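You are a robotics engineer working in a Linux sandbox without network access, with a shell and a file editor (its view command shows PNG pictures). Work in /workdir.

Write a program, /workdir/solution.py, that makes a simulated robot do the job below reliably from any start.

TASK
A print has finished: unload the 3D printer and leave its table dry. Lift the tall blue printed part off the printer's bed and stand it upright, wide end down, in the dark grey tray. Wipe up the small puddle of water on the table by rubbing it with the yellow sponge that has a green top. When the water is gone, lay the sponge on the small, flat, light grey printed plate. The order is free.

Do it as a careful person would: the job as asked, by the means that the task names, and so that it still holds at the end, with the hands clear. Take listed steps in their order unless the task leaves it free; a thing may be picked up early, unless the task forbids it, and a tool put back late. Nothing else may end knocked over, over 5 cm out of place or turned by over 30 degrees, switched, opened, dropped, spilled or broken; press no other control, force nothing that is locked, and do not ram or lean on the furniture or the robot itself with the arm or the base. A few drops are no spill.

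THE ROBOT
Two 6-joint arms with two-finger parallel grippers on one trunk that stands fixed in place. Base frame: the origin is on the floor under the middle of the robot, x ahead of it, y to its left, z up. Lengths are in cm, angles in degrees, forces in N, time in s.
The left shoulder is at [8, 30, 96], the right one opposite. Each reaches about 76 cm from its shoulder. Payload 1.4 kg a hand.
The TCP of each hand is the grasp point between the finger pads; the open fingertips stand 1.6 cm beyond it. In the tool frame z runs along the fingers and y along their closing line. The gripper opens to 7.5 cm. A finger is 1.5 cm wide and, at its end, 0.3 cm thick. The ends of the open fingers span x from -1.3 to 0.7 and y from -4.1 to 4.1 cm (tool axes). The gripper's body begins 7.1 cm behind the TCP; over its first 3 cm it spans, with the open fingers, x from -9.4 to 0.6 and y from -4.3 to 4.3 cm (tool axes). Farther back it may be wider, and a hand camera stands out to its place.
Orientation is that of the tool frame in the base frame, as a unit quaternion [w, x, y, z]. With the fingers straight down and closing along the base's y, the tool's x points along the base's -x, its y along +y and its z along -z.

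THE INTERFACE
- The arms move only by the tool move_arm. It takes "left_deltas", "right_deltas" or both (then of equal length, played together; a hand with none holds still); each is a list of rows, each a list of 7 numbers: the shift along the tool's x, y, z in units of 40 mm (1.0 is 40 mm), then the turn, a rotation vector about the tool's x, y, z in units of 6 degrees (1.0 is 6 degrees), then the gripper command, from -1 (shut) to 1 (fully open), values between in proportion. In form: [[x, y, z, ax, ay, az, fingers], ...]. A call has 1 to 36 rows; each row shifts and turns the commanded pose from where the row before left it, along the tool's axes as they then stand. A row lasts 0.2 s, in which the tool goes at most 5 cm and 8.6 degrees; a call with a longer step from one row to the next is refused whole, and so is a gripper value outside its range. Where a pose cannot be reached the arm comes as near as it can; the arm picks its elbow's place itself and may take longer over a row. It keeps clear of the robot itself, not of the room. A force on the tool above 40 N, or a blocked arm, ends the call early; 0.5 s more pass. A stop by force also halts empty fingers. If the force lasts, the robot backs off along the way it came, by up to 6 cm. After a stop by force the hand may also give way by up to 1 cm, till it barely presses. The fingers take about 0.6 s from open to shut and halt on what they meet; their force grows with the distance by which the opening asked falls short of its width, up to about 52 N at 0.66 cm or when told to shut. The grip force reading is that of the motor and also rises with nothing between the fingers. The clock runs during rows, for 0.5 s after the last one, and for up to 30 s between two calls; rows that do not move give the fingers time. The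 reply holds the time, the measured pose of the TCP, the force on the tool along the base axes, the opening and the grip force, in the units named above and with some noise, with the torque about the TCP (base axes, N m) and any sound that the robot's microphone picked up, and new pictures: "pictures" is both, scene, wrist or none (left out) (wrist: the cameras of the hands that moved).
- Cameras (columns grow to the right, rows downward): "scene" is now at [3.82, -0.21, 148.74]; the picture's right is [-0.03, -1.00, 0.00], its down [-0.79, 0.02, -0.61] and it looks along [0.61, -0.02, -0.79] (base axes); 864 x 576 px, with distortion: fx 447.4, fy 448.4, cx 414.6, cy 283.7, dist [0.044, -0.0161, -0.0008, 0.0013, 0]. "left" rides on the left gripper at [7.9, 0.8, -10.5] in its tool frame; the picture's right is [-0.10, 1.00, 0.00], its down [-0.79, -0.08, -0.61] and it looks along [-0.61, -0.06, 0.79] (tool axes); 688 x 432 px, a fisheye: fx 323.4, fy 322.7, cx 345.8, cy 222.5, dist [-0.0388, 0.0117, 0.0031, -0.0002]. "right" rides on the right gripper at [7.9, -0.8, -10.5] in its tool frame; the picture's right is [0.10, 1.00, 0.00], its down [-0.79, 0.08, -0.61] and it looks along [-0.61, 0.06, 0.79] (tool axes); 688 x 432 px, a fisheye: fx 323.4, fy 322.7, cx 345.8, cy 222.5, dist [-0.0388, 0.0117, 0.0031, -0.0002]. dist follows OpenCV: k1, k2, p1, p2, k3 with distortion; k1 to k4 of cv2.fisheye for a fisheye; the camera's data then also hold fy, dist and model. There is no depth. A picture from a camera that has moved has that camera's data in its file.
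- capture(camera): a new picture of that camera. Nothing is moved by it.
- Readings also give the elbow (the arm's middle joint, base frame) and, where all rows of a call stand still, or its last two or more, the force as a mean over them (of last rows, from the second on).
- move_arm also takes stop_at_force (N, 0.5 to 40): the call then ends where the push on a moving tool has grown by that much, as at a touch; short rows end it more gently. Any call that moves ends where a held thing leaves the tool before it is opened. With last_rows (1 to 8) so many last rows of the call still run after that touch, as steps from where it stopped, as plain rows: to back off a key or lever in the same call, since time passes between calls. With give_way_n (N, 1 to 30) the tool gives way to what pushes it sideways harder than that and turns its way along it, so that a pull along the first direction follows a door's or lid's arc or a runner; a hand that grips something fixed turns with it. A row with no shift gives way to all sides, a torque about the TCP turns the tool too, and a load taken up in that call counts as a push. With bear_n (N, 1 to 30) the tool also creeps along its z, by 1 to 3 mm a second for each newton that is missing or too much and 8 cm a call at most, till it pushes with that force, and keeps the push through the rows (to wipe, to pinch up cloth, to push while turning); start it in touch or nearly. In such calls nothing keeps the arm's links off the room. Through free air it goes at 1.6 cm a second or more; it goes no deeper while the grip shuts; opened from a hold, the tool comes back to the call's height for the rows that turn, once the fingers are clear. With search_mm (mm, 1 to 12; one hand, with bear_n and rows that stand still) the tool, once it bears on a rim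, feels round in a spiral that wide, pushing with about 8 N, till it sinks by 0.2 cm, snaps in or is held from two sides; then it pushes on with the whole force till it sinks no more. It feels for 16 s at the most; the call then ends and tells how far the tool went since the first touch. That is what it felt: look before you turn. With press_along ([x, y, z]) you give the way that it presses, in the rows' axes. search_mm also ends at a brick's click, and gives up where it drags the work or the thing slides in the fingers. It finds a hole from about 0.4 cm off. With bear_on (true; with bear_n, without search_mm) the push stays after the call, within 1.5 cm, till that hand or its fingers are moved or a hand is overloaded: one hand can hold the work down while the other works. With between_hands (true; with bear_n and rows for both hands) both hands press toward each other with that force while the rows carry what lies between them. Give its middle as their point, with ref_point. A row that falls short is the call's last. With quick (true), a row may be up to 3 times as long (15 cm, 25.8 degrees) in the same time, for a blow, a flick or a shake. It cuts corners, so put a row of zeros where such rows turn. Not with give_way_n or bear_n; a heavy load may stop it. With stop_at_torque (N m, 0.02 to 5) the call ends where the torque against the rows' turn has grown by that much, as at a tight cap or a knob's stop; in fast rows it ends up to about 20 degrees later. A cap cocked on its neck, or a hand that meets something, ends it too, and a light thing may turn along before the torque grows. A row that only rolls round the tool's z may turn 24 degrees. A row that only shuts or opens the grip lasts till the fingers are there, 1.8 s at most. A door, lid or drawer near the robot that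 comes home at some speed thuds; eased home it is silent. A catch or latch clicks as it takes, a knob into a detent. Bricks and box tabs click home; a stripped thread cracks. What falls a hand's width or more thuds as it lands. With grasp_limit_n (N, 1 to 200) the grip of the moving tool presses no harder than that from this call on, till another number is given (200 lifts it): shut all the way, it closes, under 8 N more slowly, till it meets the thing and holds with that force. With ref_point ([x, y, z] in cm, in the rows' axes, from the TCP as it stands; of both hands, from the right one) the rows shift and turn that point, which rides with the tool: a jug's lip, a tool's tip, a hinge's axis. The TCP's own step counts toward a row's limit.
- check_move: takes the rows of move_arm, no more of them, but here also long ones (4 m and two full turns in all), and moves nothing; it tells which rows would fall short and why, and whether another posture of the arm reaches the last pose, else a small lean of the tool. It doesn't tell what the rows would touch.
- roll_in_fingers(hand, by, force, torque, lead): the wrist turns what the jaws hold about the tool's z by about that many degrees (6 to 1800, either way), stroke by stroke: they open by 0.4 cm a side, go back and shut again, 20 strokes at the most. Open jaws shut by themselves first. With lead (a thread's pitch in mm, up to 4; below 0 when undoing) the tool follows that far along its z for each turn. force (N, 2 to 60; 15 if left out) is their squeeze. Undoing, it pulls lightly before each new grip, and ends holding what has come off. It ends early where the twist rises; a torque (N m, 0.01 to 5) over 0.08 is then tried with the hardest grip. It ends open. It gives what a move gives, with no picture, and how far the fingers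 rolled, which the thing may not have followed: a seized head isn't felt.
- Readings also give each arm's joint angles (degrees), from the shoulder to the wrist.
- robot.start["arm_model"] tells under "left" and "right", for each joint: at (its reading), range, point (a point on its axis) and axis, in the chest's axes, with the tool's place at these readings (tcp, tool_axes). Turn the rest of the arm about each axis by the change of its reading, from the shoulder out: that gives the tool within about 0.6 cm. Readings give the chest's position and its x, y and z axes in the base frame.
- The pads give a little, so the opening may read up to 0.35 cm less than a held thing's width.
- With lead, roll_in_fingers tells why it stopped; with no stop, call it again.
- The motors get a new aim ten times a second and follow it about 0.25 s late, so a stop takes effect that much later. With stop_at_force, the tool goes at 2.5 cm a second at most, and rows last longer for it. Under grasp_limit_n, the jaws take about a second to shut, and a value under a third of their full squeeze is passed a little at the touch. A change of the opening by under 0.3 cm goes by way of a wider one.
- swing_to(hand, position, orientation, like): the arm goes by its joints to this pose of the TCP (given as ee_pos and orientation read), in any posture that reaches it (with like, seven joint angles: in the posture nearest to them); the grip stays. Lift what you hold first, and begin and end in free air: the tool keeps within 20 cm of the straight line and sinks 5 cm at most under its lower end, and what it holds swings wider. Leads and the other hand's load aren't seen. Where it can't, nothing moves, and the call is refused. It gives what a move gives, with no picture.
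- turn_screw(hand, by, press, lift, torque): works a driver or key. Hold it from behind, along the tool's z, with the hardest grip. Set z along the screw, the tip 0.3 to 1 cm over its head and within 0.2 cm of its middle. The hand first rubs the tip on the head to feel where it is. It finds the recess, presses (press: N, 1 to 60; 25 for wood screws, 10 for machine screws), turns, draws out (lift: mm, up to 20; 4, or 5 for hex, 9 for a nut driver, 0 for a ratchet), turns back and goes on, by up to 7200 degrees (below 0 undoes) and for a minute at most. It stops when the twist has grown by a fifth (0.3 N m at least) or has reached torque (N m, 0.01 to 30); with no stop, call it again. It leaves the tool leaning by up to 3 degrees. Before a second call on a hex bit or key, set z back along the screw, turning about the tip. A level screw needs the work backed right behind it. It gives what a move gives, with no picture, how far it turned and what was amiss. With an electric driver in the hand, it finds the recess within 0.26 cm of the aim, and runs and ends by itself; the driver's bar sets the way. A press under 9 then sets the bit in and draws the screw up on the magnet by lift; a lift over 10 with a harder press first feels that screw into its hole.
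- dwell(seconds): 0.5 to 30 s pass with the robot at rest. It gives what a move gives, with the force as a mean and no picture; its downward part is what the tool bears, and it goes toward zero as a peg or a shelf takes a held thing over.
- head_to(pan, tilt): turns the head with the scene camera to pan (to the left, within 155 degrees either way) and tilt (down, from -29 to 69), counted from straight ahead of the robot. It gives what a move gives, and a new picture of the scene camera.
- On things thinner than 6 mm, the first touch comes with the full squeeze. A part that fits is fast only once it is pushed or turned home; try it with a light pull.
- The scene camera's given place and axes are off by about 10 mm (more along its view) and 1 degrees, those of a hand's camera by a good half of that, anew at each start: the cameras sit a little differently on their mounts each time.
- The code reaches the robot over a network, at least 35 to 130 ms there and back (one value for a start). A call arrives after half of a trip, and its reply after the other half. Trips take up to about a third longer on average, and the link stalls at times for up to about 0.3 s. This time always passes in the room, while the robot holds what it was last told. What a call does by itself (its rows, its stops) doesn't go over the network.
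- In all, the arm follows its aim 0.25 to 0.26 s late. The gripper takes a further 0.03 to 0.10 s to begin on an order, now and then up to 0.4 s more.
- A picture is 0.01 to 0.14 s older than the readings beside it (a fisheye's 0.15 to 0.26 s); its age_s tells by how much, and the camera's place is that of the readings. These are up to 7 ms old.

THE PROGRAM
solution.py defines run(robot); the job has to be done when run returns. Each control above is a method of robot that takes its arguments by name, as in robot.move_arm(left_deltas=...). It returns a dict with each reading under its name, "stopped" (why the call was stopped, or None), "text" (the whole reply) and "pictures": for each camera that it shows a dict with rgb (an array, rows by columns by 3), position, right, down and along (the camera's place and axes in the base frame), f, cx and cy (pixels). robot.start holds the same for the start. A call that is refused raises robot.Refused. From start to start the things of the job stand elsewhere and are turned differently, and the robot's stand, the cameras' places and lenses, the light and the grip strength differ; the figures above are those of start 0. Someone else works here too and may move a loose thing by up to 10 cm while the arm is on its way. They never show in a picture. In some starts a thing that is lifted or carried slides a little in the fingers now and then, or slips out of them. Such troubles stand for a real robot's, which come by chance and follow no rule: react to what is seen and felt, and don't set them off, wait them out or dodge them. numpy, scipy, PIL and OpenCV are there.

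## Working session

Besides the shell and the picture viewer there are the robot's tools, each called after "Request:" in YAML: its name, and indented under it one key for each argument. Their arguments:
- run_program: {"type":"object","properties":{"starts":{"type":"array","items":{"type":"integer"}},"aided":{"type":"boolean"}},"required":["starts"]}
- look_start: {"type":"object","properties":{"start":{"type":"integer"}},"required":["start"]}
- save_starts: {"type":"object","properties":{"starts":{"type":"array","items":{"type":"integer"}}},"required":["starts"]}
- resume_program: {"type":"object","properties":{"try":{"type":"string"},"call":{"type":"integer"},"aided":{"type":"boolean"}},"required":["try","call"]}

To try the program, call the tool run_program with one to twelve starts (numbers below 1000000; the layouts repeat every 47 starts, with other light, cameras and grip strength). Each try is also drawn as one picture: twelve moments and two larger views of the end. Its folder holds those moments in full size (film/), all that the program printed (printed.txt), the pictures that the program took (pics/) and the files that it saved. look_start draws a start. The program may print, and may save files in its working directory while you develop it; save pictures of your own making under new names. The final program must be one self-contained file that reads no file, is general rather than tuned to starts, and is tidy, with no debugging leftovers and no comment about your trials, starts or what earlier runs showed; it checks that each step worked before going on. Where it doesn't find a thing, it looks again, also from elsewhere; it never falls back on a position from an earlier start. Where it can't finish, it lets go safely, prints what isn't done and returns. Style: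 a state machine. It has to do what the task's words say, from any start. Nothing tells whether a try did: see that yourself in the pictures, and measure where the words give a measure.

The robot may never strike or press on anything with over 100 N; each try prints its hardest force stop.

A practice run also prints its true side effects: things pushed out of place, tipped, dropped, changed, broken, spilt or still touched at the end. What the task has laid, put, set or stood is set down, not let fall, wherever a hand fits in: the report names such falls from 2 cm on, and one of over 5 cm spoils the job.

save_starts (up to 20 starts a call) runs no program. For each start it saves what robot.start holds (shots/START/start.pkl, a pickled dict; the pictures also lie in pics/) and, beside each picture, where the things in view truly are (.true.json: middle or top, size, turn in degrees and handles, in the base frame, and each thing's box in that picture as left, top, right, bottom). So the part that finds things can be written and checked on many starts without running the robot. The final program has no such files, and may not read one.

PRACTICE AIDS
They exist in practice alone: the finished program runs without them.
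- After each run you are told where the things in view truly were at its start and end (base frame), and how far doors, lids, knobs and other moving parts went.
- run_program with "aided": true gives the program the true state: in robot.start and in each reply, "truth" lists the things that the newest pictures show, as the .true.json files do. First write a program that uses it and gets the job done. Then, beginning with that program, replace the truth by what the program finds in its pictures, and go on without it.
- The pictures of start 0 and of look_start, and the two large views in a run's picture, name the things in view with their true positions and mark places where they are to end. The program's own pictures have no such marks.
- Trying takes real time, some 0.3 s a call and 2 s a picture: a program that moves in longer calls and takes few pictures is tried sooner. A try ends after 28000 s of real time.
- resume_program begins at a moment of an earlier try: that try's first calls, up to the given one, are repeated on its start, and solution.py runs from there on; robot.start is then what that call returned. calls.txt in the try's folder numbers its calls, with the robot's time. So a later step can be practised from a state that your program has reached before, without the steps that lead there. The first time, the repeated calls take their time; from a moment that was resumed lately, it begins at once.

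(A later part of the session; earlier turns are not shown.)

```bash
cd /workdir/dev; cat p3_job.py
```

```text
# ---------------------------------------------------------------- choosing poses

def choose(candidates, merit):
    return max(candidates, key=merit)


def lean_of(up):
    """The tool's lean at which this direction in tool axes points up."""
    return float(np.degrees(np.arctan2(-up[0], -up[2])))


def hand_pose(held, at, heading, lean):
    """The tool's pose that brings the middle of a held thing's underside to a point."""
    axes = tool_axes(heading, lean)
    return Pose(at - axes @ held.at, axes)


def placing(arm, held, at, heading, lean):
    """The same pose as the arm reads it, with the errors that were found at the grip."""
    return hand_pose(held, at + arm.height_error * UP, heading, lean - arm.lean_error)


def rests_on(thing, support, shape, margin):
    offset = np.abs(support.local(thing.at)[:2])
    return bool(np.all(offset < np.array(shape.size[:2]) / 2 - margin)) and thing.tilt < 20


def plan_part_grip(arm, part):
    """The steepest grip on the stem that the arm can reach and lift: a steep hand keeps its camera high."""
    point = part.place([0, 0, PART_GRIP_HEIGHT])
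    heading = arm.heading_to(point)
    grips = [Pose(point - short * towards(heading), tool_axes(heading, lean))
             for lean in range(72, 109) for short in (0.0, 0.3, 0.6, 0.9)]

    def merit(grip):
        leeway, lean = arm.leeway(grip), lean_of(grip.axes[2])
        lifted = np.clip(arm.leeway(grip.shifted(4.5 * UP)), 0.0, 0.6)
        return (3 * min(leeway, 0.4) + min(leeway, 0.6) + 0.7 * lifted - 0.03 * lean - 0.05 * max(lean - 100, 0)
                - 0.4 * flat_distance(grip.at, point) ** 2)

    return choose(grips, merit)


def plan_set_down(arm, held, things):
    """A pose that stands the part in the tray while the low hand camera clears the rim and the table.

    The hand comes from the left of the head's line of sight, so that the head sees the part's foot.
    """
    tray = things[TRAY]
    edges = np.vstack([pose.place(shape.edges()) for shape, pose in things.items() if shape is not PART])

    def setting(along, twist, tip):
        spot = tray.place([along, 0, TRAY_FLOOR + PART.size[0] / 2 * np.sin(np.radians(tip))])
        heading = arm.heading_to(spot) + twist
        return spot - CREEP * towards(heading), heading, lean_of(held.axes[:, 2]) - tip

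    def merit(choice):
        along, twist, tip = choice
        camera = hand_pose(held, *setting(*choice)).place(HAND_CAMERA)
        gap = min(np.linalg.norm(edges - camera, axis=1).min(), camera[2] - TABLE_Z) - HAND_CAMERA_RADIUS
        leeway = arm.leeway(placing(arm, held, *setting(*choice)).shifted(HOVER * UP))
        nearer = (tray.axes[0, 0] * along) <= 0
        return (min(gap, 2.0) + 2 * min(leeway, 1.0) - 0.04 * tip - 0.003 * abs(twist + 10) - 0.02 * max(twist, 0)
                - (0.07 if nearer else 0.3) * abs(along))

    choices = product((0, -1.5, 1.5, -3, 3), range(-30, 11, 10), range(0, 16, 3))
    return placing(arm, held, *setting(*choose(choices, merit)))


def plan_sponge_grip(arm, sponge, goals):
    """A grip across the sponge, leaning as far as it takes to reach the places where it has to go."""

    def gripping(lean, flip, roll):
        point = sponge.place([0, 0, SPONGE_GRIP_HEIGHT + 0.03 * abs(roll)])
        return Pose(point, turn(roll * sponge.axes[:, 0]) @ tool_axes(sponge.yaw + flip, lean))

    def merit(choice):
        lean, _, roll = choice
        grip = gripping(*choice)
        poses = [grip, grip.shifted(-7 * grip.axes[:, 2])]
        poses += [Pose(at_height(goal, TABLE_Z + 9), tool_axes(arm.heading_to(goal), lean)) for goal in goals]
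        return min(*map(arm.leeway, poses), 1.5) - 0.04 * abs(lean - 32) - 0.06 * abs(roll)

    return gripping(*choose(product(range(24, 47, 2), (0, 180), range(-15, 16, 3)), merit))


def plan_tip(arm, sponge):
    """A pose beside the upper half of the green side of a sponge on its edge, and the push from there."""
    push = -sponge.axes[:, 2]
    beside = sponge.place(SPONGE.middle) + 2.8 * UP - 4.5 * push
    poses = [Pose(beside, tool_axes(bearing(push) + side, lean)) for side in (-90, 90) for lean in (10, 20, 30, 40)]
    return choose(poses, lambda p: min(arm.leeway(p), arm.leeway(p.shifted(7.5 * push)), 2.0)), 7.5 * push


def plan_wipe(arm, held, table, water, part):
    """The hand's path: down on the dry table beside the water, across it, then to and fro."""
    middle, lean = water.mean(axis=0), lean_of(held.axes[:, 2])
    footprint = SPONGE.edges(1.5) * [1, 1, 0]

    def room(at, heading):
        return min(table.at(table.room, Pose.upright(at, heading).place(footprint)).min(),
                   arm.freedom(hand_pose(held, at, heading, lean), part))

    def beside(heading, side):
        way = towards(heading + side)
        return middle + way * (((water - middle) @ way).max() + (footprint @ towards(side)).max() + 1.0)

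    def merit(choice):
        twist, side = choice
        heading = arm.heading_to(middle) + twist
        rooms = [room(at, heading) for at in np.linspace(beside(heading, side), middle, 3)]
        return min(*rooms, 2.5) - 0.01 * abs(twist) + 0.3 * abs(np.sin(np.radians(side)))

    twist, side = choose(product((0, -15, 15, -30, 30), range(0, 360, 45)), merit)
    heading = arm.heading_to(middle) + twist
    strokes = [-5.0 * towards(side)] + [np.array([x, y, 0]) for x in (0, -2.2, 2.2, 0) for y in (-4.8, 4.8)]
    path = [beside(heading, side)]
    for stroke in strokes:
        ends = [middle + share * turn(UP * heading) @ stroke for share in (1.0, 0.8, 0.6, 0.4)]
        path.append(next((end for end in ends if room(end, heading) > 0.3), middle))
    return [placing(arm, held, at, heading, lean) for at in path]


def plan_lay(arm, held, plate, part):
    """A pose that lays the sponge on the plate, as nearly along it as the arm allows."""
    spot = plate.place([0, 0, PLATE.size[2]])

    def laying(skew):
        heading = plate.yaw + skew
        return hand_pose(held, spot - CREEP * towards(heading), heading, lean_of(held.axes[:, 2]))

    def merit(skew):
        pose = laying(skew)
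        return min(arm.freedom(pose, part), arm.leeway(pose.shifted(HOVER * UP)), 1.2) - 0.02 * abs(wrap(skew, 180))

    return laying(choose(range(-180, 180, 6), merit))


def plan_lookouts(arm, goal, part):
    """Poses near a goal from which the hand camera sees past the sponge, the freest first."""
    side = goal.axes[:, 1]
    back = np.cross(UP, side)
    poses = [goal.shifted(way) for way in (HOVER * UP + 3 * back + 9 * side, HOVER * UP + 3 * back - 9 * side,
                                           11 * UP + 5 * back)]
    return sorted((p for p in poses if arm.freedom(p, part) > 0.3), key=lambda p: -arm.freedom(p, part))


def plan_put_down(arm, held, table, part):
    """A pose that sets a held thing on the table where there is room for it and for the hand camera."""
    lean = lean_of(held.axes[:, 2])

    def putting(spot):
        return placing(arm, held, spot, arm.heading_to(spot), min(lean, max(lean - 12, 85)))

    def merit(spot):
        pose = putting(spot)
        room = table.at(table.room, [spot, pose.place(HAND_CAMERA)])
        return min(room[0] - 4, room[1], arm.freedom(pose, part), 5.0) - 0.03 * flat_distance(spot, arm.pose.at)

    return putting(choose(grid((38, 62, -44, 44), TABLE_Z, 4).reshape(-1, 3), merit))


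# ---------------------------------------------------------------- the job

class State(Enum):
    PREPARE = auto()
    SURVEY = auto()
    APPROACH_PART = auto()
    GRASP_PART = auto()
    LIFT_PART = auto()
    SET_PART = auto()
    TIP_SPONGE = auto()
    GRASP_SPONGE = auto()
    CHECK_WATER = auto()
    WIPE = auto()
    LAY_SPONGE = auto()
    RECOVER = auto()
    PUT_DOWN = auto()
    FINISHED = auto()


class Job:
    """Each state has a method of its name, which returns the next state or raises StepFailed."""

    def __init__(self, robot):
        self.robot = robot
        self.left, self.right = self.arms = Arm(robot, "left"), Arm(robot, "right")
        self.head = Head(robot, self.arms)
        self.visits = Counter()
        self.things = {}        # shape -> pose, as last seen
        self.obstacle = None    # the tall part's last known pose, which the right arm keeps clear of
        self.target = None      # the part's pose as the hand that goes for it has measured it
        self.origin = None      # where that hand has gripped the part, till the part is clear of that place
        self.held = None        # the pose in tool axes of what is being carried
        self.view = None        # the last picture of the whole table, and its map
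        self.table = None
        self.puddle = None      # where the water was first seen
        self.water = None       # the points that were wet at the last look
        self.undone = ["nothing has been done"]

    def run(self):
        state = State.PREPARE
        while state is not State.FINISHED:
            self.visits[state] += 1
            try:
                state = getattr(self, state.name.lower())()
            except (StepFailed, self.robot.Refused) as trouble:
                print(f"{state.name} failed: {trouble}")
                state = State.RECOVER if self.visits[State.RECOVER] < SETBACKS + 2 * ATTEMPTS else State.FINISHED
        print("Not done: " + "; ".join(self.undone) + "." if self.undone else "The job is done.")

    def may_try(self, state):
        return self.visits[state] < ATTEMPTS and self.visits[State.RECOVER] < SETBACKS

    # -------- seeing

    def look_round(self, wanted):
        """Finds the things and the water; turns the head to look again while something wanted is missing."""
        plate, self.things = self.things.get(PLATE), {}
        for angles in HEAD_ANGLES:
            view = self.head.look(angles)
            self.head.hide_arms(view)
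            found = self.find_things(view, plate)
            table = TableMap(view, found)
            self.things = {**found, **self.things}
            self.obstacle = self.things.get(PART, self.obstacle)
            if angles == HEAD_ANGLES[0] or self.puddle is None:
                self.view, self.table = view, table
                self.water = table.water(PUDDLE_AREA) if self.puddle is None else table.water(DROP_AREA, self.puddle)
            if self.puddle is None and self.water is not None:
                self.puddle = self.water.mean(axis=0)
            if self.puddle is not None and all(shape in self.things for shape in wanted):
                return

    def find_things(self, view, last_plate):
        """A plate that the sponge covers keeps the place where it was last seen."""
        part = find_part(view)
        sponge = None if self.right.holding else find_sponge(view)
        for shape, pose in ((PART, part), (SPONGE, sponge)):
            if pose:
                view.hide(view.silhouette(shape.pieces, pose), 2)
        tray, plate = find_flat(view, TRAY), find_flat(view, PLATE)
        if sponge and not plate and last_plate and flat_distance(sponge.at, last_plate.at) < 8:
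            plate = last_plate
        if sponge and plate and flat_distance(sponge.at, plate.at) < 5:
            middle = sponge.place(SPONGE.middle)
            sponge = sponge.shifted(view.on_level(view.project(middle), middle[2] + PLATE.size[2]) - middle)
        return {shape: pose for shape, pose in zip((PART, SPONGE, TRAY, PLATE), (part, sponge, tray, plate)) if pose}

    def feel_and_see(self, arm, shape):
        """Checks that the thing is still in the hand, and measures how it lies there.

        Returns the picture, and whether it showed the thing clearly.
        """
        if not arm.holding:
            raise StepFailed(f"the {shape.name} is not in the hand")
        view = arm.look()
        pose = measure_held(view, shape, arm.pose, self.held)
        if pose:
            self.held = arm.pose.inverse() @ pose
        return view, pose is not None

    # -------- states

    def prepare(self):
        for arm in self.arms:
            arm.calibrate()
        return State.SURVEY

    def survey(self):
        """With the hands out of the way, sees what is left to do."""
        for arm in self.arms:
            arm.go_aside(21, 56, 60, 20)
        self.look_round((PART, TRAY, SPONGE, PLATE))
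        part, tray, sponge, plate = (self.things.get(shape) for shape in (PART, TRAY, SPONGE, PLATE))
        standing = part and tray and not on_bed(part) and rests_on(part, tray, TRAY, 2.5)
        laid = sponge and plate and rests_on(sponge, plate, PLATE, 1.5)
        checks = {"the blue part does not stand in the tray": standing,
                  "the water was not found": self.puddle is not None,
                  "the table is still wet": self.water is None,
                  "the sponge does not lie on the plate": laid}
        self.undone = [fault for fault, good in checks.items() if not good]
        if not standing and part and tray and self.may_try(State.APPROACH_PART):
            return State.APPROACH_PART
        to_wipe = self.water is not None and self.may_try(State.WIPE)
        if sponge and (to_wipe or (plate and not laid)):
            step = State.TIP_SPONGE if sponge.tilt > 45 else State.GRASP_SPONGE
            if self.may_try(step):
                return step
        return State.FINISHED

    def approach_part(self):
        """Closes in on the stem by stages, measuring it anew at each."""
        arm, part = self.left, self.things[PART]
        arm.go_aside(34, 33, 0, 40)
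        distance = 17.0
        for _ in range(6):
            grip = plan_part_grip(arm, part)
            heading = arm.heading_to(grip.at)
            stage = grip.shifted(-distance * towards(heading))
            if distance > 10:
                arm.reach(Pose(stage.at, tool_axes(heading, min(lean_of(grip.axes[2]), 88))), FAST, 1.5)
            else:
                arm.reach(stage, SLOW, 0.4)
            seen = measure_part(arm.look(), part)
            if not seen:
                raise StepFailed("the hand camera does not see the blue part")
            expected, part = part, levelled(seen, arm.pose)
            if np.linalg.norm(part.at - expected.at) < 0.7 + distance / 4:
                if distance < 10:
                    self.target = part
                    return State.GRASP_PART
                distance = 8.0
        raise StepFailed("the hand did not get in line with the blue part")

    def grasp_part(self):
        """Shuts the fingers once the hand camera shows the stem between them."""
        arm, part = self.left, self.target
        goal = plan_part_grip(arm, part)
        for _ in range(7):
            arm.reach(goal, SLOW, 0.4)
            seen = measure_part(arm.look(), part)
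            if not seen:    # the bed's edge hides the part from a hand that is too low
                goal = arm.raised(part.at[2] + PART_GRIP_HEIGHT + 1.5 - arm.pose.at[2])
                continue
            part = levelled(seen, arm.pose)
            hand = Pose.upright(arm.pose.at, arm.heading)
            depth, aside, above = hand.local(part.place(PART_GRIP_HEIGHT * UP))
            if not GRIP_DEPTH[0] < depth < GRIP_DEPTH[1]:
                goal = plan_part_grip(arm, part)
            elif abs(aside) > 0.6 or abs(above) > 0.8:
                goal = arm.raised(above).shifted(aside * hand.axes[:, 1])
            else:
                break
        else:
            raise StepFailed("the hand did not get round the blue part")
        self.held = arm.pose.inverse() @ seen
        arm.height_error = part.at[2] - self.things[PART].at[2]
        arm.lean_error = lean_of(arm.pose.axes[2]) - lean_of(self.held.axes[:, 2])
        arm.shut(PART_GRIP_FORCE)
        if not 2.3 < arm.width < 3.8:
            arm.open()
            raise StepFailed("the fingers did not close on the stem")
        self.origin = arm.pose
        return State.LIFT_PART

    def lift_part(self):
        """Lifts the part clear of the bed's clips, and sees that it is, before drawing it out of the printer."""
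        arm = self.left
        for height in PART_LIFT + np.array([2.0, 3.5, 5.0]):
            arm.move(arm.raised(self.origin.at[2] + height - arm.pose.at[2]), speed=SLOW)
            _, seen = self.feel_and_see(arm, PART)
            if seen and (arm.pose @ self.held).at[2] > self.target.at[2] + PART_LIFT:
                break
        else:
            print("The blue part was not seen to come up.")
            return State.PUT_DOWN
        if on_bed(self.things[PART]):
            back = -towards(arm.heading)
            arm.shift(1.5 * back + UP, speed=1.0 if arm.spare_reach(arm.pose) < NEARLY_STRAIGHT else SLOW)
            way = back * (DRAW_OUT - flat_distance(arm.pose.at, self.origin.at))
            arm.shift(0.3 * way + UP, 0.7 * way, speed=SLOW)
        self.origin = None
        return State.SET_PART

    def set_part(self):
        """Carries the part low till it hangs over the tray as that lies now, and lowers it till it stands."""
        arm = self.left
        for _ in range(5):
            self.feel_and_see(arm, PART)
            self.see_tray()
            goal = plan_set_down(arm, self.held, self.things)
            above = goal.shifted(HOVER * UP)
            if np.linalg.norm(above.at - arm.pose.at) < 3.5:
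                break
            if arm.pose.at[2] > above.at[2] + 3:
                arm.shift(UP * (above.at[2] + 1 - arm.pose.at[2]))
            arm.reach(above, tolerance=1.0)
        else:
            raise StepFailed("the part did not get over the tray")
        if arm.touch_down(goal) > 1.6:
            arm.shift(HOVER * UP)
            raise StepFailed("the part came to rest above the tray's floor")
        self.feel_and_see(arm, PART)
        if abs(lean_of(arm.pose.axes[2]) - arm.lean_error - lean_of(self.held.axes[:, 2])) > TIPPING_ANGLE:
            arm.shift(HOVER * UP)
            raise StepFailed("the part leans too far to be let go")
        self.obstacle = Pose.upright(at_height((arm.pose @ self.held).at, TABLE_Z + TRAY_FLOOR))
        arm.let_go()
        arm.withdraw()
        return State.SURVEY

    def see_tray(self):
        """Finds the tray relative to the foot of the part in the hand."""
        for angles in HEAD_ANGLES:
            view = self.head.look(angles)
            part = (self.left.pose @ self.held).shifted(-self.left.height_error * UP)
            foot = find_foot(view, part)
            if foot:
                self.head.learn(FOOT, view, foot, part)
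            self.head.hide_arms(view)
            view.hide(view.silhouette(PART.pieces, part), 3)
            tray = find_flat(view, TRAY, self.things[TRAY])
            if tray:
                self.things[TRAY] = tray
                return
            self.left.shift(8 * towards(self.left.heading + 135))
        raise StepFailed("the tray is not in sight")

    def tip_sponge(self):
        """Pushes a sponge that stands on its edge over, so that it lies with the green side up."""
        arm = self.right
        start, push = plan_tip(arm, self.things[SPONGE])
        arm.move(arm.stand_off(start, 7 * UP))
        arm.open(0.5)
        arm.reach(start, SLOW, 0.6)
        arm.shift(push, speed=SLOW)
        arm.shift(6 * UP)
        arm.open()
        return State.SURVEY

    def grasp_sponge(self):
        """Lines the fingers up over the sponge before they sink: one that brushes it would tip it up."""
        arm, sponge = self.right, self.things[SPONGE]
        goals = [self.things[PLATE].at] if PLATE in self.things else []
        if self.water is not None:
            goals.append(self.puddle + 2 * towards(arm.heading_to(self.puddle)))
        grip, distance = plan_sponge_grip(arm, sponge, goals), 12.0
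        for _ in range(9):
            arm.reach(arm.stand_off(grip, -distance * grip.axes[:, 2]),
                      *((FAST, 1.5) if distance > 10 else (SLOW, 0.3)))
            sponge = measure_flat(arm.look(), SPONGE, sponge, arm.pose)
            if not sponge:
                raise StepFailed("the hand camera does not see the sponge")
            grip = plan_sponge_grip(arm, sponge, goals)
            miss = np.abs(grip.local(arm.pose.at)[:2])
            if distance < 10 and miss[0] < 1.2 and miss[1] < 0.25 and arm.error(Pose(arm.pose.at, grip.axes)) < 1:
                break
            distance = 5.0 if miss.max() < 4 else 12.0
        else:
            raise StepFailed("the hand did not get over the sponge")
        first_seen = self.things[SPONGE]
        if flat_distance(sponge.at, first_seen.at) < 3.5:
            self.head.learn(SPONGE, self.view, first_seen, Pose(at_height(sponge.at, first_seen.at[2]), sponge.axes))
        arm.reach(grip, SLOW, 0.3)
        held = arm.pose.inverse() @ sponge
        self.held = Pose(held.at * [1, 0, 1], tool_axes(0, lean_of(held.axes[:, 2])).T)
        arm.height_error = sponge.at[2] - first_seen.at[2]
        arm.shut(SPONGE_GRIP_FORCE)
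        if arm.width < SPONGE_HOLD_WIDTH and self.may_try(State.GRASP_SPONGE):
            arm.open()
            raise StepFailed("the fingers have no good hold of the sponge")
        arm.shift(-6 * arm.pose.axes[:, 2])
        self.feel_and_see(arm, SPONGE)
        return State.CHECK_WATER

    def check_water(self):
        arm = self.right
        arm.go_aside(32, 40, 15, lean_of(self.held.axes[:, 2]))
        self.feel_and_see(arm, SPONGE)
        self.look_round((PLATE,))
        if arm.width < SPONGE_HOLD_WIDTH and self.may_try(State.PUT_DOWN):
            return State.PUT_DOWN
        if self.water is not None and self.may_try(State.WIPE):
            return State.WIPE
        return State.LAY_SPONGE

    def wipe(self):
        arm = self.right
        path = plan_wipe(arm, self.held, self.table, self.water, self.obstacle)
        arm.move(arm.stand_off(path[0].shifted(HOVER * UP), 3 * UP))
        arm.touch_down(path[0])
        arm.shift(*np.diff([pose.at for pose in path], axis=0), speed=6.0)
        arm.shift(HOVER * UP)
        return State.CHECK_WATER

    def lay_sponge(self):
        """Measures the plate with the hand camera, past the sponge, and lowers the sponge on to it."""
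        arm, plate, part = self.right, self.things.get(PLATE), self.obstacle
        if not plate:
            raise StepFailed("the plate is not in sight")
        seen = None
        for lookout in plan_lookouts(arm, plan_lay(arm, self.held, plate, part), part):
            arm.reach(lookout, FAST, 1.5)
            view, _ = self.feel_and_see(arm, SPONGE)
            view.hide(view.silhouette(SPONGE.pieces, arm.pose @ self.held), 12)
            seen = measure_flat(view, PLATE, plate.shifted(arm.height_error * UP), arm.pose)
            if seen:
                break
        if not seen and self.visits[State.LAY_SPONGE] == 1:
            raise StepFailed("the hand camera does not see the plate")
        goal = plan_lay(arm, self.held, seen or plate.shifted(arm.height_error * UP), part)
        arm.move(goal.shifted(HOVER * UP), speed=STEADY)
        arm.touch_down(goal)
        arm.shift(SINK_STEP * UP, speed=SLOW)
        arm.let_go()
        arm.withdraw()
        return State.SURVEY

    def recover(self):
        """Takes up the work again with what is still in a hand; clears an empty hand away."""
        carrying = State.LIFT_PART if self.origin else State.SET_PART
        for arm, last_step, first_step in ((self.left, carrying, carrying),
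                                           (self.right, State.LAY_SPONGE, State.CHECK_WATER)):
            if arm.holding and self.may_try(last_step):
                return first_step
            if arm.holding and self.visits[State.PUT_DOWN] < ATTEMPTS:
                return State.PUT_DOWN
        for arm in self.arms:
            if arm.pose.at[0] > 26:
                arm.open()
                arm.withdraw()
        return State.SURVEY

    def put_down(self):
        """Sets the thing in the hand back, or on a free spot of the table, to grip it anew or to give up on it."""
        if self.left.holding:
            arm, goal = self.left, self.origin or plan_put_down(self.left, self.held, self.table, None)
        else:
            arm, goal = self.right, plan_put_down(self.right, self.held, self.table, self.obstacle)
        arm.rise_to(goal.at[2] + HOVER)
        arm.move(goal.shifted(HOVER * UP), speed=STEADY)
        arm.touch_down(goal)
        arm.let_go()
        arm.withdraw()
        return State.SURVEY


def run(robot):
    Job(robot).run()
```

```bash
cd /workdir/dev; cat harness.py; cat t14.py; cat t16.py; cat t7.py; ls ../runs
```

```text
# ======== development harness (not part of the final program)
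import pickle as _pickle, time as _time, traceback as _tb, contextlib as _cl
np.set_printoptions(precision=2, suppress=True, linewidth=200)
_LOG = []
_STATE = ['']
_TRUTH = {}
_NAMES = {"blue part": 'blue printed part', "foot of the blue part": 'blue printed part', "tray": 'finished parts tray', "sponge": 'sponge', "plate": 'grey printed plate'}


class _Proxy:
    def __init__(s, robot):
        s._r = robot; s.start = robot.start; s.Refused = robot.Refused; s.n = 0
        _LOG.append(('start', robot.start))

    def __getattr__(s, name):
        f = getattr(s._r, name)

        def call(**kw):
            r = f(**kw); s.n += 1
            for t in r.get('truth') or []:
                o = _TRUTH.get(t['name'])
                mine = {'blue printed part': ('LIFT_PART', 'SET_PART', 'PUT_DOWN'), 'sponge': ('GRASP_SPONGE', 'CHECK_WATER', 'WIPE', 'LAY_SPONGE')}.get(t['name'], ())
                if o and t['name'] in _NAMES.values() and 'centre' in t and np.linalg.norm(np.subtract(t['centre'], o['centre'])) > 1.5 and not (o['st'] in mine and (t['name'] != 'sponge' or o['st'] != 'GRASP_SPONGE' or o['centre'][2] > 94 or t['centre'][2] > 94)) and not (_STATE[0] in mine and t['centre'][2] > 94):
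                    print(f"MOVED {t['name']} {o['centre']} -> {t['centre']} yaw {o.get('yaw')} -> {t.get('yaw')} at #{s.n}")
                _TRUTH[t['name']] = {**t, 'st': _STATE[0]}
            q = dict(r); q['pictures'] = {c: {**p, 'rgb': cv2.imencode('.png', np.ascontiguousarray(p['rgb']))[1]} for c, p in (r.get('pictures') or {}).items()}
            q['kw'] = kw; q['call'] = name
            _LOG.append((_STATE[0], q))
            side = 'left' if 'left_deltas' in kw else 'right' if 'right_deltas' in kw else None
            if side:
                w, x, y, z = r[side + '_orientation']; R = Rotation.from_quat([x, y, z, w]).as_matrix()
                d = np.array(kw[side + '_deltas'])
                print(f"  #{s.n} t={r['time']} {side[0]} n={len(d)} d={np.linalg.norm(d[:, :3].sum(0)) * 4:.1f} at={np.array(r[side + '_ee_pos'])} hd={bearing(R[:, 1]) - 90:.0f} lean={lean_of(R[2]):.1f} w={r[side + '_width']} F={r[side + '_wrist_force']} {'PIC' if q['pictures'] else ''} {r['stopped'] or ''}" + (' | ' + ' '.join(l for l in r['text'].split('\n') if 'sound' in l.lower() or 'heard' in l.lower()) if 'sound' in r['text'].lower() or 'heard' in r['text'].lower() else ''))
            else:
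                print(f"  #{s.n} t={r.get('time')} {name} {kw}")
            return r
        return call


def _wrap():
    g = globals()
    bf = g['best_fit']

    def best_fit_logged(view, shape, colour, guesses, *a, **k):
        p = bf(view, shape, colour, guesses, *a, **k)
        t = _TRUTH.get(_NAMES[shape.name])
        tt = f" truth {t['centre']} {t.get('yaw', '')} {t.get('tilt', '')}" if t else ''
        if p is None: print(f"    fit {shape.name} {'hand' if view.fisheye else 'head'}: NONE of {len(guesses)}{tt}")
        else:
            sc = agreement(view, shape, colour, p)
            print(f"    fit {shape.name} {'hand' if view.fisheye else 'head'}: mid {p.place([0, 0, shape.size[2] / 2])} yaw {p.yaw:.0f} tilt {rotvec(swing(UP, p.axes[:, 2]))[:2].round(1)} agr {sc[0]:.2f}/{sc[1]:.2f}{tt}")
        _LOG[-1][1].setdefault('fits', []).append((shape.name, view.fisheye, None if p is None else (p.at, p.axes), (view.pose.at, view.pose.axes), np.packbits(view.clear), [(q.at, q.axes) for q in guesses]))
        return p
    g['best_fit'] = best_fit_logged
    td = Arm.touch_down

    def td_logged(self, z):
        print('    touch_down to', z.at)
        d = td(self, z); print(f'    touch {d:.2f} above expected, height_error {self.height_error:.2f}'); return d
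    Arm.touch_down = td_logged
    for st in State:
        if hasattr(Job, st.name.lower()):
            def mk(f, n):
                def h(self):
                    _STATE[0] = n; print('==', n)
                    out = f(self)
                    if n == 'PREPARE': print('    corr', [a.pose.axes.T @ a.look().given.axes @ a.camera_correction.at for a in self.arms] if 0 else [a.camera_correction.at for a in self.arms])
                    if n in ('SURVEY', 'CHECK_WATER'): print('    water', None if self.water is None else (self.water.mean(0), len(self.water) * CELL ** 2), self.undone if n == 'SURVEY' else '', 'headcorr', self.head.correction.at, rotvec(self.head.correction.axes))
                    if self.held is not None and n not in ('SURVEY', 'RECOVER'): print(f'    held at {self.held.at} lean {lean_of(self.held.axes[:, 2]):.1f}')
                    return out
                return h
            setattr(Job, st.name.lower(), mk(getattr(Job, st.name.lower()), st.name))


_wrap()
_run = run


def run(robot):
    try:
        with open('trace.txt', 'w') as f, _cl.redirect_stdout(f):
            _run(_Proxy(robot))
    except Exception:
        _tb.print_exc(); print(_tb.format_exc())
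    finally:
        _pickle.dump(_LOG, open('log.pkl', 'wb'))
        if _TRUTH:
            for a, b in (('blue printed part', 'finished parts tray'), ('sponge', 'grey printed plate')):
                if a in _TRUTH and b in _TRUTH:
                    print(a[:6], Pose.upright(_TRUTH[b]['centre'], _TRUTH[b]['yaw']).local(_TRUTH[a]['centre']).round(1), _TRUTH[a].get('tilt', ''), end='; ')
        lines = open('trace.txt').read().split('\n')
        print(' '.join(l[3:] if l.startswith('==') else '\n' + l + '\n' for l in lines if l and not l.startswith(' ')).replace('PREPARE SURVEY APPROACH_PART GRASP_PART LIFT_PART SET_PART SURVEY', 'part-ok').replace('GRASP_SPONGE CHECK_WATER WIPE CHECK_WATER LAY_SPONGE SURVEY', 'sponge-ok'))
from lg import *
import os
class R: pass
for d in sorted(os.listdir('/workdir/runs')):
    if d[:3] not in('008','009','010','011'): continue
    L=pickle.load(open(f'/workdir/runs/{d}/log.pkl','rb'));r0=R();r0.start=L[0][1];A=Arm(r0,'left')
    out=[];T=None
    for k,(t,r) in enumerate(L[1:],1):
        if t=='LIFT_PART':break
        if t!='GRASP_PART' or not r.get('fits') or r['fits'][0][2] is None: continue
        T=[x for x in r.get('truth') or [] if x['name'].startswith('blue')]
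        if not T: continue
        T=T[0];p=toolof(r,'left');s=Pose(*r['fits'][0][2]);lv=levelled(s,p)
        out.append(f"[lw{A.leeway(p):4.1f} dx{lv.at[0]-T['centre'][0]:4.1f} dz{lv.at[2]-98.9:4.1f} t{rotvec(swing(UP,s.axes[:,2]))[1]:4.0f}]")
    if T: print(d,T['centre'][:2],' '.join(out[:5]))
from lg import *
L=load(sys.argv[1]);a,b=map(int,sys.argv[2:4])
for k in range(a,b+1):
    t,r=L[k];p=toolof(r,'right')
    print(k,t,p.at,rotvec(p.axes@tool_axes(0,38).T),r['right_width'],[(x['centre'],x.get('yaw'),x.get('tilt')) for x in r.get('truth') or [] if x['name']=='sponge'])
print([x for x in L[a][1]['truth']])
from sol import *
from kin import Kin,start,truth
from t1 import ids,tyaw
import time,sys
np.set_printoptions(precision=2,suppress=True,linewidth=200)
class R: pass
r=R();r.start=start(0)
L,A=Arm(r,'left'),Arm(r,'right')
for i in ids:
    T=truth(i);g=lambda n,z:Pose.upright(at_height(T[n]['centre'],z),tyaw(T[n]) if n!='blue printed part' else 0)
    th={PART:g('blue printed part',98.9),TRAY:g('finished parts tray',90),SPONGE:g('sponge',90),PLATE:g('grey printed plate',90)}
    t0=time.time()
    grip=plan_part_grip(L,th[PART]);held=grip.inverse()@th[PART]
    L.pose=grip;lf=plan_lift(L,5)
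    sd=plan_set_down(L,held,th);pp=sd@held;cam=sd.place(HAND_CAMERA)
    edges=np.vstack([pose.place(shape.edges()) for shape,pose in th.items() if shape is not PART]);gap=min(np.linalg.norm(edges-cam,axis=1).min(),cam[2]-90)-1.9
    W=at_height(th[PART].at+[-23,-45.5,0],90)
    sg=plan_sponge_grip(A,th[SPONGE],[th[PLATE].at,W+2*towards(A.heading_to(W))]);hs=sg.inverse()@th[SPONGE]
    ln=lean_of(hs.axes[:,2]);hs=Pose(hs.at*[1,0,1],tool_axes(0,ln).T)
    ly=plan_lay(A,hs,th[PLATE],pp);hd=lambda p:bearing(p.axes[:,1])-90
    lo=plan_lookouts(A,ly,pp)
    print(f"{i:2d} lean {lean_of(grip.axes[2]):.0f} sh {flat_distance(grip.at,th[PART].at):.1f} lw {L.leeway(grip):.1f} lift {flat_distance(lf.at,grip.at):.1f}/{lean_of(lf.axes[2])-lean_of(grip.axes[2]):.0f} | set {th[TRAY].local(pp.at)[:2].round(1)} tw {wrap(hd(sd)-L.heading_to(pp.at)):3.0f} tip {pp.tilt:2.0f} gap {gap:.1f} lw {L.leeway(sd):.1f} | sp lean {ln:.0f} roll {np.degrees(np.arcsin(sg.axes[2,1])):3.0f} rel {wrap(hd(sg)-A.heading_to(sg.at)):3.0f} lw {A.leeway(sg):.1f} {A.leeway(sg.shifted(-12*sg.axes[:,2])):.1f} | lay skew {wrap(hd(ly)-th[PLATE].yaw,180):3.0f} lw {A.leeway(ly):.1f} look {[round(float(A.freedom(p,pp)),1) for p in lo]} {time.time()-t0:.1f}s")
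004_start1
005_start18
006_start0
007_start0
007_start1
008_start2
008_start3
008_start4
008_start5
008_start6
008_start7
008_start8
008_start9
009_start10
009_start12
009_start13
009_start14
009_start3
009_start4
009_start8
009_start9
010_start15
010_start16
010_start17
010_start19
010_start20
010_start21
010_start22
010_start23
010_start24
010_start25
010_start26
010_start4
011_start15
011_start16
011_start20
011_start25
011_start27
011_start28
011_start29
011_start30
011_start4
011_start9
012_start4
013_start4
014_start4
015_start20
015_start22
015_start31
015_start32
015_start33
015_start34
015_start35
015_start4
```

```bash
cd /workdir/runs; sed -n 1,110p 015_start4/trace.txt | cut -c1-220
```

```text
== PREPARE
  #1 t=0.8 l n=1 d=0.0 at=[ 30.33  30.2  103.23] hd=-0 lean=-0.8 w=7.5 F=[0.2, 0.4, -0.2] PIC 
  #2 t=2.2 l n=4 d=9.9 at=[ 29.04  40.07 102.99] hd=0 lean=11.6 w=7.5 F=[3.3, 0.8, 2.5]  
  #3 t=3.0 l n=1 d=0.0 at=[ 29.03  40.07 102.98] hd=0 lean=11.6 w=7.5 F=[2.3, 0.4, 2.5] PIC 
  #4 t=4.9 r n=6 d=17.5 at=[ 30.   -29.95 103.11] hd=0 lean=11.9 w=7.5 F=[0.9, -1.0, 1.9]  
  #5 t=5.7 r n=1 d=0.0 at=[ 30.   -29.94 103.1 ] hd=0 lean=11.9 w=7.5 F=[1.0, -1.3, 2.0] PIC 
  #6 t=7.2 r n=4 d=10.1 at=[ 28.87 -40.03 102.98] hd=-1 lean=11.9 w=7.5 F=[-0.4, 1.6, -1.2]  
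  #7 t=8.0 r n=1 d=0.0 at=[ 28.87 -40.04 102.99] hd=-1 lean=11.9 w=7.5 F=[-1.5, 1.7, -2.0] PIC 
    corr [array([-0.06, -0.66, -0.31]), array([ 0.12, -0.03, -0.01])]
== SURVEY
  #8 t=10.4 l n=9 d=17.0 at=[ 20.9   55.52 102.75] hd=60 lean=19.5 w=7.5 F=[-1.5, -4.6, -4.8]  
  #9 t=12.8 r n=9 d=17.0 at=[ 21.05 -55.78 102.82] hd=-59 lean=19.5 w=7.5 F=[-2.3, 3.8, -4.8]  
  #10 t=13.9 head_to {'pan': 0, 'tilt': 47}
    fit blue part head: mid [ 82.15  22.81 105.8 ] yaw 0 tilt [-0. -0.] agr 0.82/1.00 truth [81.0, 23.9, 105.8] -90.0 0
    fit sponge head: mid [ 39.69 -33.56  91.6 ] yaw 166 tilt [-0. -0.] agr 0.85/1.00 truth [39.9, -32.0, 91.6]  
    fit sponge head: mid [ 38.83 -32.63  93.  ] yaw -165 tilt [-87.  -23.1] agr 0.66/1.00 truth [39.9, -32.0, 91.6]  
    fit tray head: mid [64.29  0.81 91.4 ] yaw 117 tilt [-0.  0.] agr 0.90/1.00 truth [63.4, 1.9, 91.4] -63.0 0
    fit plate head: mid [ 45.65 -11.08  90.7 ] yaw 66 tilt [0. 0.] agr 0.94/1.00 truth [45.4, -10.1, 90.7] -113.0 0
    water (array([ 57.33, -21.44,  90.  ]), 26.8125) ['the blue part does not stand in the tray', 'the table is still wet', 'the sponge does not lie on the plate'] headcorr [0. 0. 0.] [0. 0. 0.]
== APPROACH_PART
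  #11 t=17.6 l n=9 d=24.9 at=[ 34.07  33.46 103.09] hd=0 lean=40.1 w=7.5 F=[4.1, 0.3, 3.9]  
  #12 t=20.4 l n=11 d=31.4 at=[ 64.09  24.76 109.78] hd=-5 lean=87.4 w=7.5 F=[-2.7, 0.6, 1.0]  
  #13 t=21.2 l n=1 d=0.0 at=[ 64.09  24.7  109.8 ] hd=-5 lean=87.5 w=7.5 F=[-4.6, 0.7, -0.1] PIC 
    fit blue part hand: mid [ 82.13  23.53 102.1 ] yaw -0 tilt [-2.   3.8] agr 0.89/0.84 truth [81.0, 23.9, 105.8] -90.0 0
  #14 t=24.6 l n=13 d=9.9 at=[ 73.84  24.29 107.93] hd=-5 lean=99.1 w=7.5 F=[-9.0, 0.3, -0.3]  
  #15 t=25.4 l n=1 d=0.4 at=[ 73.86  24.5  108.28] hd=-5 lean=99.9 w=7.5 F=[-2.7, -0.1, 1.7]  
  #16 t=26.1 l n=1 d=0.7 at=[ 73.85  24.53 107.84] hd=-4 lean=99.7 w=7.5 F=[3.1, -0.1, 1.6]  
  #17 t=27.0 l n=1 d=0.0 at=[ 73.8   24.57 107.65] hd=-4 lean=99.4 w=7.5 F=[1.1, 0.2, 1.5] PIC 
    fit blue part hand: mid [ 82.56  23.48 102.81] yaw -0 tilt [-1.5  5.7] agr 0.93/1.00 truth [81.0, 23.9, 105.8] -90.0 0
== GRASP_PART
  #18 t=29.9 l n=11 d=8.4 at=[ 82.18  23.58 106.96] hd=-5 lean=101.5 w=7.5 F=[-13.0, 1.4, 0.2]  
  #19 t=31.7 l n=6 d=0.0 at=[ 82.36  23.63 105.99] hd=-5 lean=101.1 w=7.5 F=[10.6, 0.0, -0.1]  
  #20 t=32.9 l n=3 d=2.0 at=[ 82.19  23.71 106.96] hd=-5 lean=102.3 w=7.5 F=[2.6, 1.0, -1.3]  
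  #21 t=34.7 l n=6 d=0.0 at=[ 82.19  23.71 106.98] hd=-5 lean=102.3 w=7.5 F=[2.8, -0.5, -2.1]  
  #22 t=35.7 l n=2 d=1.0 at=[ 82.11  23.8  108.28] hd=-5 lean=103.0 w=7.5 F=[-10.1, 0.6, -1.8]  
  #23 t=37.5 l n=6 d=0.0 at=[ 82.05  23.72 108.83] hd=-5 lean=103.6 w=7.5 F=[7.5, -0.4, -0.6]  
  #24 t=38.5 l n=2 d=0.9 at=[ 81.87  23.7  108.88] hd=-5 lean=104.0 w=7.5 F=[-5.2, 0.6, -0.4]  
  #25 t=40.2 l n=6 d=0.0 at=[ 81.87  23.7  108.9 ] hd=-5 lean=104.0 w=7.5 F=[-4.9, 1.0, -0.5]  
  #26 t=41.0 l n=1 d=0.0 at=[ 81.87  23.7  108.91] hd=-5 lean=104.0 w=7.5 F=[-4.2, 0.4, -1.2] PIC 
    fit blue part hand: mid [ 83.41  23.22 103.58] yaw -0 tilt [-2.2  5.2] agr 0.87/1.00 truth [81.0, 23.9, 105.8] -90.0 0
  #27 t=42.5 l n=3 d=1.4 at=[ 82.85  23.49 107.55] hd=-5 lean=106.9 w=7.5 F=[2.5, -0.6, -0.6]  
  #28 t=44.3 l n=6 d=0.0 at=[ 82.42  23.53 110.16] hd=-5 lean=110.4 w=7.5 F=[-5.2, 1.2, 1.2]  
  #29 t=45.5 l n=3 d=2.2 at=[ 82.76  23.49 108.17] hd=-5 lean=108.1 w=7.5 F=[-5.4, 1.1, 2.7]  
  #30 t=47.3 l n=6 d=0.0 at=[ 82.96  23.45 106.99] hd=-5 lean=106.8 w=7.5 F=[0.1, 0.3, 1.4]  
  #31 t=48.4 l n=2 d=1.0 at=[ 82.43  23.58 110.25] hd=-5 lean=110.1 w=7.5 F=[-3.8, 0.2, 3.1]  
  #32 t=50.2 l n=6 d=0.0 at=[ 82.96  23.5  106.84] hd=-5 lean=105.9 w=7.5 F=[-4.2, 0.5, 0.7]  
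  #33 t=51.2 l n=2 d=1.2 at=[ 82.49  23.55 109.86] hd=-5 lean=110.3 w=7.5 F=[-3.6, 0.0, 3.0]  
  #34 t=53.0 l n=6 d=0.0 at=[ 82.98  23.55 106.61] hd=-5 lean=105.9 w=7.5 F=[-5.7, -0.4, 1.5]  
  #35 t=53.8 l n=1 d=0.0 at=[ 82.98  23.55 106.61] hd=-5 lean=105.9 w=7.5 F=[-4.9, 0.5, 1.7] PIC 
    fit blue part hand: NONE of 2 truth [81.0, 23.9, 105.8] -90.0 0
  #36 t=55.4 l n=4 d=2.9 at=[ 83.31  23.54 103.62] hd=-5 lean=102.3 w=7.5 F=[4.8, -0.7, -7.4]  
  #37 t=57.7 l n=6 d=0.0 at=[ 82.88  23.52 107.4 ] hd=-5 lean=106.4 w=7.5 F=[2.0, -0.8, -0.7]  stopped in row 6 (left hand): the arm was blocked; the commanded pose is now the measured one
GRASP_PART failed: the left arm stopped: stopped in row 6 (left hand): the arm was blocked; the commanded pose is now the measured one
== RECOVER
  #38 t=59.6 l n=4 d=0.0 at=[ 82.35  23.54 110.6 ] hd=-5 lean=110.2 w=7.5 F=[-0.5, 0.2, 2.0]  stopped in row 4 (left hand): the arm was blocked; the commanded pose is now the measured one
RECOVER failed: the left arm stopped: stopped in row 4 (left hand): the arm was blocked; the commanded pose is now the measured one
== RECOVER
  #39 t=61.0 l n=4 d=0.0 at=[ 82.45  23.54 109.94] hd=-5 lean=109.2 w=7.5 F=[-0.1, 0.5, 2.8]  
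  #40 t=63.5 l n=7 d=11.0 at=[ 70.92  24.54 110.52] hd=-5 lean=110.6 w=7.5 F=[-9.5, 0.3, 0.6]  stopped in row 7 (left hand): the arm was blocked (hand on something outside); the commanded pose is now the measured one
RECOVER failed: the left arm stopped: stopped in row 7 (left hand): the arm was blocked (hand on something outside); the commanded pose is now the measured one
== RECOVER
  #41 t=64.9 l n=4 d=0.0 at=[ 71.16  24.54 109.01] hd=-5 lean=108.3 w=7.5 F=[-9.1, 0.8, 0.2]  
  #42 t=66.9 l n=7 d=11.0 at=[ 61.07  25.43 108.28] hd=-5 lean=107.3 w=7.5 F=[5.7, 0.1, -0.8]  
  #43 t=69.5 l n=10 d=27.1 at=[ 33.64  32.94 102.73] hd=0 lean=40.1 w=7.5 F=[-1.3, -1.5, -4.8]  
== SURVEY
  #44 t=71.9 l n=9 d=25.2 at=[ 21.21  55.86 103.28] hd=59 lean=20.3 w=7.5 F=[-1.9, -2.8, -3.8]  
  #45 t=73.1 head_to {'pan': 0, 'tilt': 47}
    fit blue part head: mid [ 82.38  22.8  105.8 ] yaw 0 tilt [-0. -0.] agr 0.82/1.00 truth [81.3, 23.9, 105.8] -90.0 0
    fit sponge head: mid [ 39.69 -33.56  91.6 ] yaw 166 tilt [-0. -0.] agr 0.85/1.00 truth [39.9, -32.0, 91.6]  
    fit sponge head: mid [ 38.88 -32.74  93.  ] yaw -174 tilt [-89.6  -8.7] agr 0.68/1.00 truth [39.9, -32.0, 91.6]  
    fit tray head: mid [64.31  0.82 91.4 ] yaw 117 tilt [-0.  0.] agr 0.89/1.00 truth [63.4, 1.9, 91.4] -63.0 0
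    fit plate head: mid [ 45.65 -11.08  90.7 ] yaw 66 tilt [0. 0.] agr 0.94/1.00 truth [45.4, -10.1, 90.7] -113.0 0
    water (array([ 57.29, -21.41,  90.  ]), 26.625) ['the blue part does not stand in the tray', 'the table is still wet', 'the sponge does not lie on the plate'] headcorr [0. 0. 0.] [0. 0. 0.]
== APPROACH_PART
  #46 t=76.8 l n=9 d=25.1 at=[ 34.2   33.21 103.35] hd=1 lean=40.0 w=7.5 F=[-0.1, 0.8, 0.0]  
  #47 t=79.6 l n=11 d=31.4 at=[ 64.29  24.76 109.41] hd=-5 lean=87.1 w=7.5 F=[-7.1, 0.8, -0.3]  
  #48 t=80.4 l n=1 d=0.0 at=[ 64.29  24.77 109.41] hd=-5 lean=87.1 w=7.5 F=[-4.6, 0.3, -1.0] PIC 
    fit blue part hand: mid [ 82.4   23.5  102.08] yaw -0 tilt [-2.1  3.2] agr 0.89/0.77 truth [81.3, 23.9, 105.8] -90.0 0
  #49 t=83.9 l n=13 d=9.8 at=[ 73.97  24.25 107.9 ] hd=-5 lean=100.4 w=7.5 F=[-3.9, 0.1, 1.6]  
  #50 t=84.7 l n=1 d=0.6 at=[ 73.96  24.39 108.26] hd=-5 lean=101.3 w=7.5 F=[0.2, 0.0, 2.3]  
  #51 t=85.7 l n=2 d=0.9 at=[ 73.95  24.46 107.55] hd=-4 lean=100.4 w=7.5 F=[0.1, -0.8, 0.8]  
  #52 t=86.5 l n=1 d=0.0 at=[ 73.95  24.46 107.54] hd=-4 lean=100.4 w=7.5 F=[0.0, -1.0, 2.3] PIC 
    fit blue part hand: mid [ 82.91  23.58 102.78] yaw -0 tilt [-1.6  5.6] agr 0.93/1.00 truth [81.3, 23.9, 105.8] -90.0 0
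== GRASP_PART
  #53 t=89.5 l n=11 d=8.5 at=[ 82.64  23.72 105.82] hd=-5 lean=105.5 w=7.5 F=[-4.8, -0.5, -1.1]  
  #54 t=91.3 l n=6 d=0.0 at=[ 82.9   23.75 104.05] hd=-5 lean=104.5 w=7.5 F=[15.0, -1.7, -1.0]  
  #55 t=92.8 l n=5 d=3.9 at=[ 82.09  23.8  109.21] hd=-5 lean=109.3 w=7.5 F=[10.2, -1.0, -1.7]  
  #56 t=94.6 l n=6 d=0.0 at=[ 82.1   23.81 109.18] hd=-5 lean=109.2 w=7.5 F=[3.3, 0.3, -1.1]  
  #57 t=95.6 l n=2 d=1.3 at=[ 82.3   23.7  108.92] hd=-5 lean=108.7 w=7.5 F=[-5.5, -0.1, 0.8]  
  #58 t=97.4 l n=6 d=0.0 at=[ 82.31  23.8  109.08] hd=-5 lean=108.9 w=7.5 F=[5.5, 0.1, 1.4]  
  #59 t=98.4 l n=2 d=1.1 at=[ 82.33  23.82 108.49] hd=-5 lean=108.5 w=7.5 F=[0.9, -0.8, 0.7]  
  #60 t=100.2 l n=6 d=0.0 at=[ 82.34  23.83 108.46] hd=-5 lean=108.5 w=7.5 F=[-3.7, -0.1, 0.0]  
  #61 t=101.1 l n=1 d=0.0 at=[ 82.34  23.83 108.46] hd=-5 lean=108.5 w=7.5 F=[-4.2, -0.2, -0.2] PIC 
    fit blue part hand: mid [ 84.2   23.18 103.61] yaw -0 tilt [-2.7  4.7] agr 0.80/0.49 truth [81.3, 23.9, 105.8] -90.0 0
  #62 t=102.4 l n=2 d=1.5 at=[ 83.16  23.75 105.48] hd=-5 lean=105.2 w=7.5 F=[2.9, -0.9, -2.7]  
  #63 t=104.2 l n=6 d=0.0 at=[ 82.73  23.76 108.56] hd=-5 lean=108.5 w=7.5 F=[-5.1, 0.9, 1.0]  
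  #64 t=105.0 l n=1 d=0.7 at=[ 83.11  23.57 105.86] hd=-5 lean=106.0 w=7.5 F=[1.7, 0.4, -0.7]  
  #65 t=106.8 l n=6 d=0.0 at=[ 83.13  23.61 105.43] hd=-5 lean=105.9 w=7.5 F=[6.0, 0.1, -1.9]  
  #66 t=108.4 l n=4 d=2.5 at=[ 82.1   23.64 111.73] hd=-5 lean=112.1 w=7.5 F=[-3.8, 1.3, 1.1]  
  #67 t=110.2 l n=6 d=0.0 at=[ 82.25  23.58 110.94] hd=-5 lean=110.7 w=7.5 F=[-4.6, 1.0, 1.1]  
  #68 t=111.6 l n=4 d=3.1 at=[ 83.29  23.47 103.81] hd=-5 lean=103.9 w=7.5 F=[9.0, -0.6, -3.0]  
  #69 t=113.4 l n=6 d=0.0 at=[ 83.26  23.48 104.29] hd=-5 lean=104.7 w=7.5 F=[8.3, -0.1, -3.0]  
GRASP_PART failed: the left hand did not get to its place
== RECOVER
  #70 t=114.8 l n=4 d=0.0 at=[ 83.26  23.48 104.3 ] hd=-5 lean=104.7 w=7.5 F=[7.1, -0.1, -2.5]  
  #71 t=117.5 l n=8 d=12.5 at=[ 71.13  24.6  113.77] hd=-5 lean=109.7 w=7.5 F=[-8.0, 0.8, -0.8]  stopped in row 8 (left hand): the arm was blocked; the commanded pose is now the measured one
RECOVER failed: the left arm stopped: stopped in row 8 (left hand): the arm was blocked; the commanded pose is now the measured one
== RECOVER
  #72 t=118.9 l n=4 d=0.0 at=[ 71.18  24.59 112.99] hd=-5 lean=108.5 w=7.5 F=[-8.8, 0.3, -1.3]  
  #73 t=120.9 l n=7 d=11.0 at=[ 60.74  25.51 111.54] hd=-5 lean=106.3 w=7.5 F=[2.4, -0.1, -1.7]  
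```

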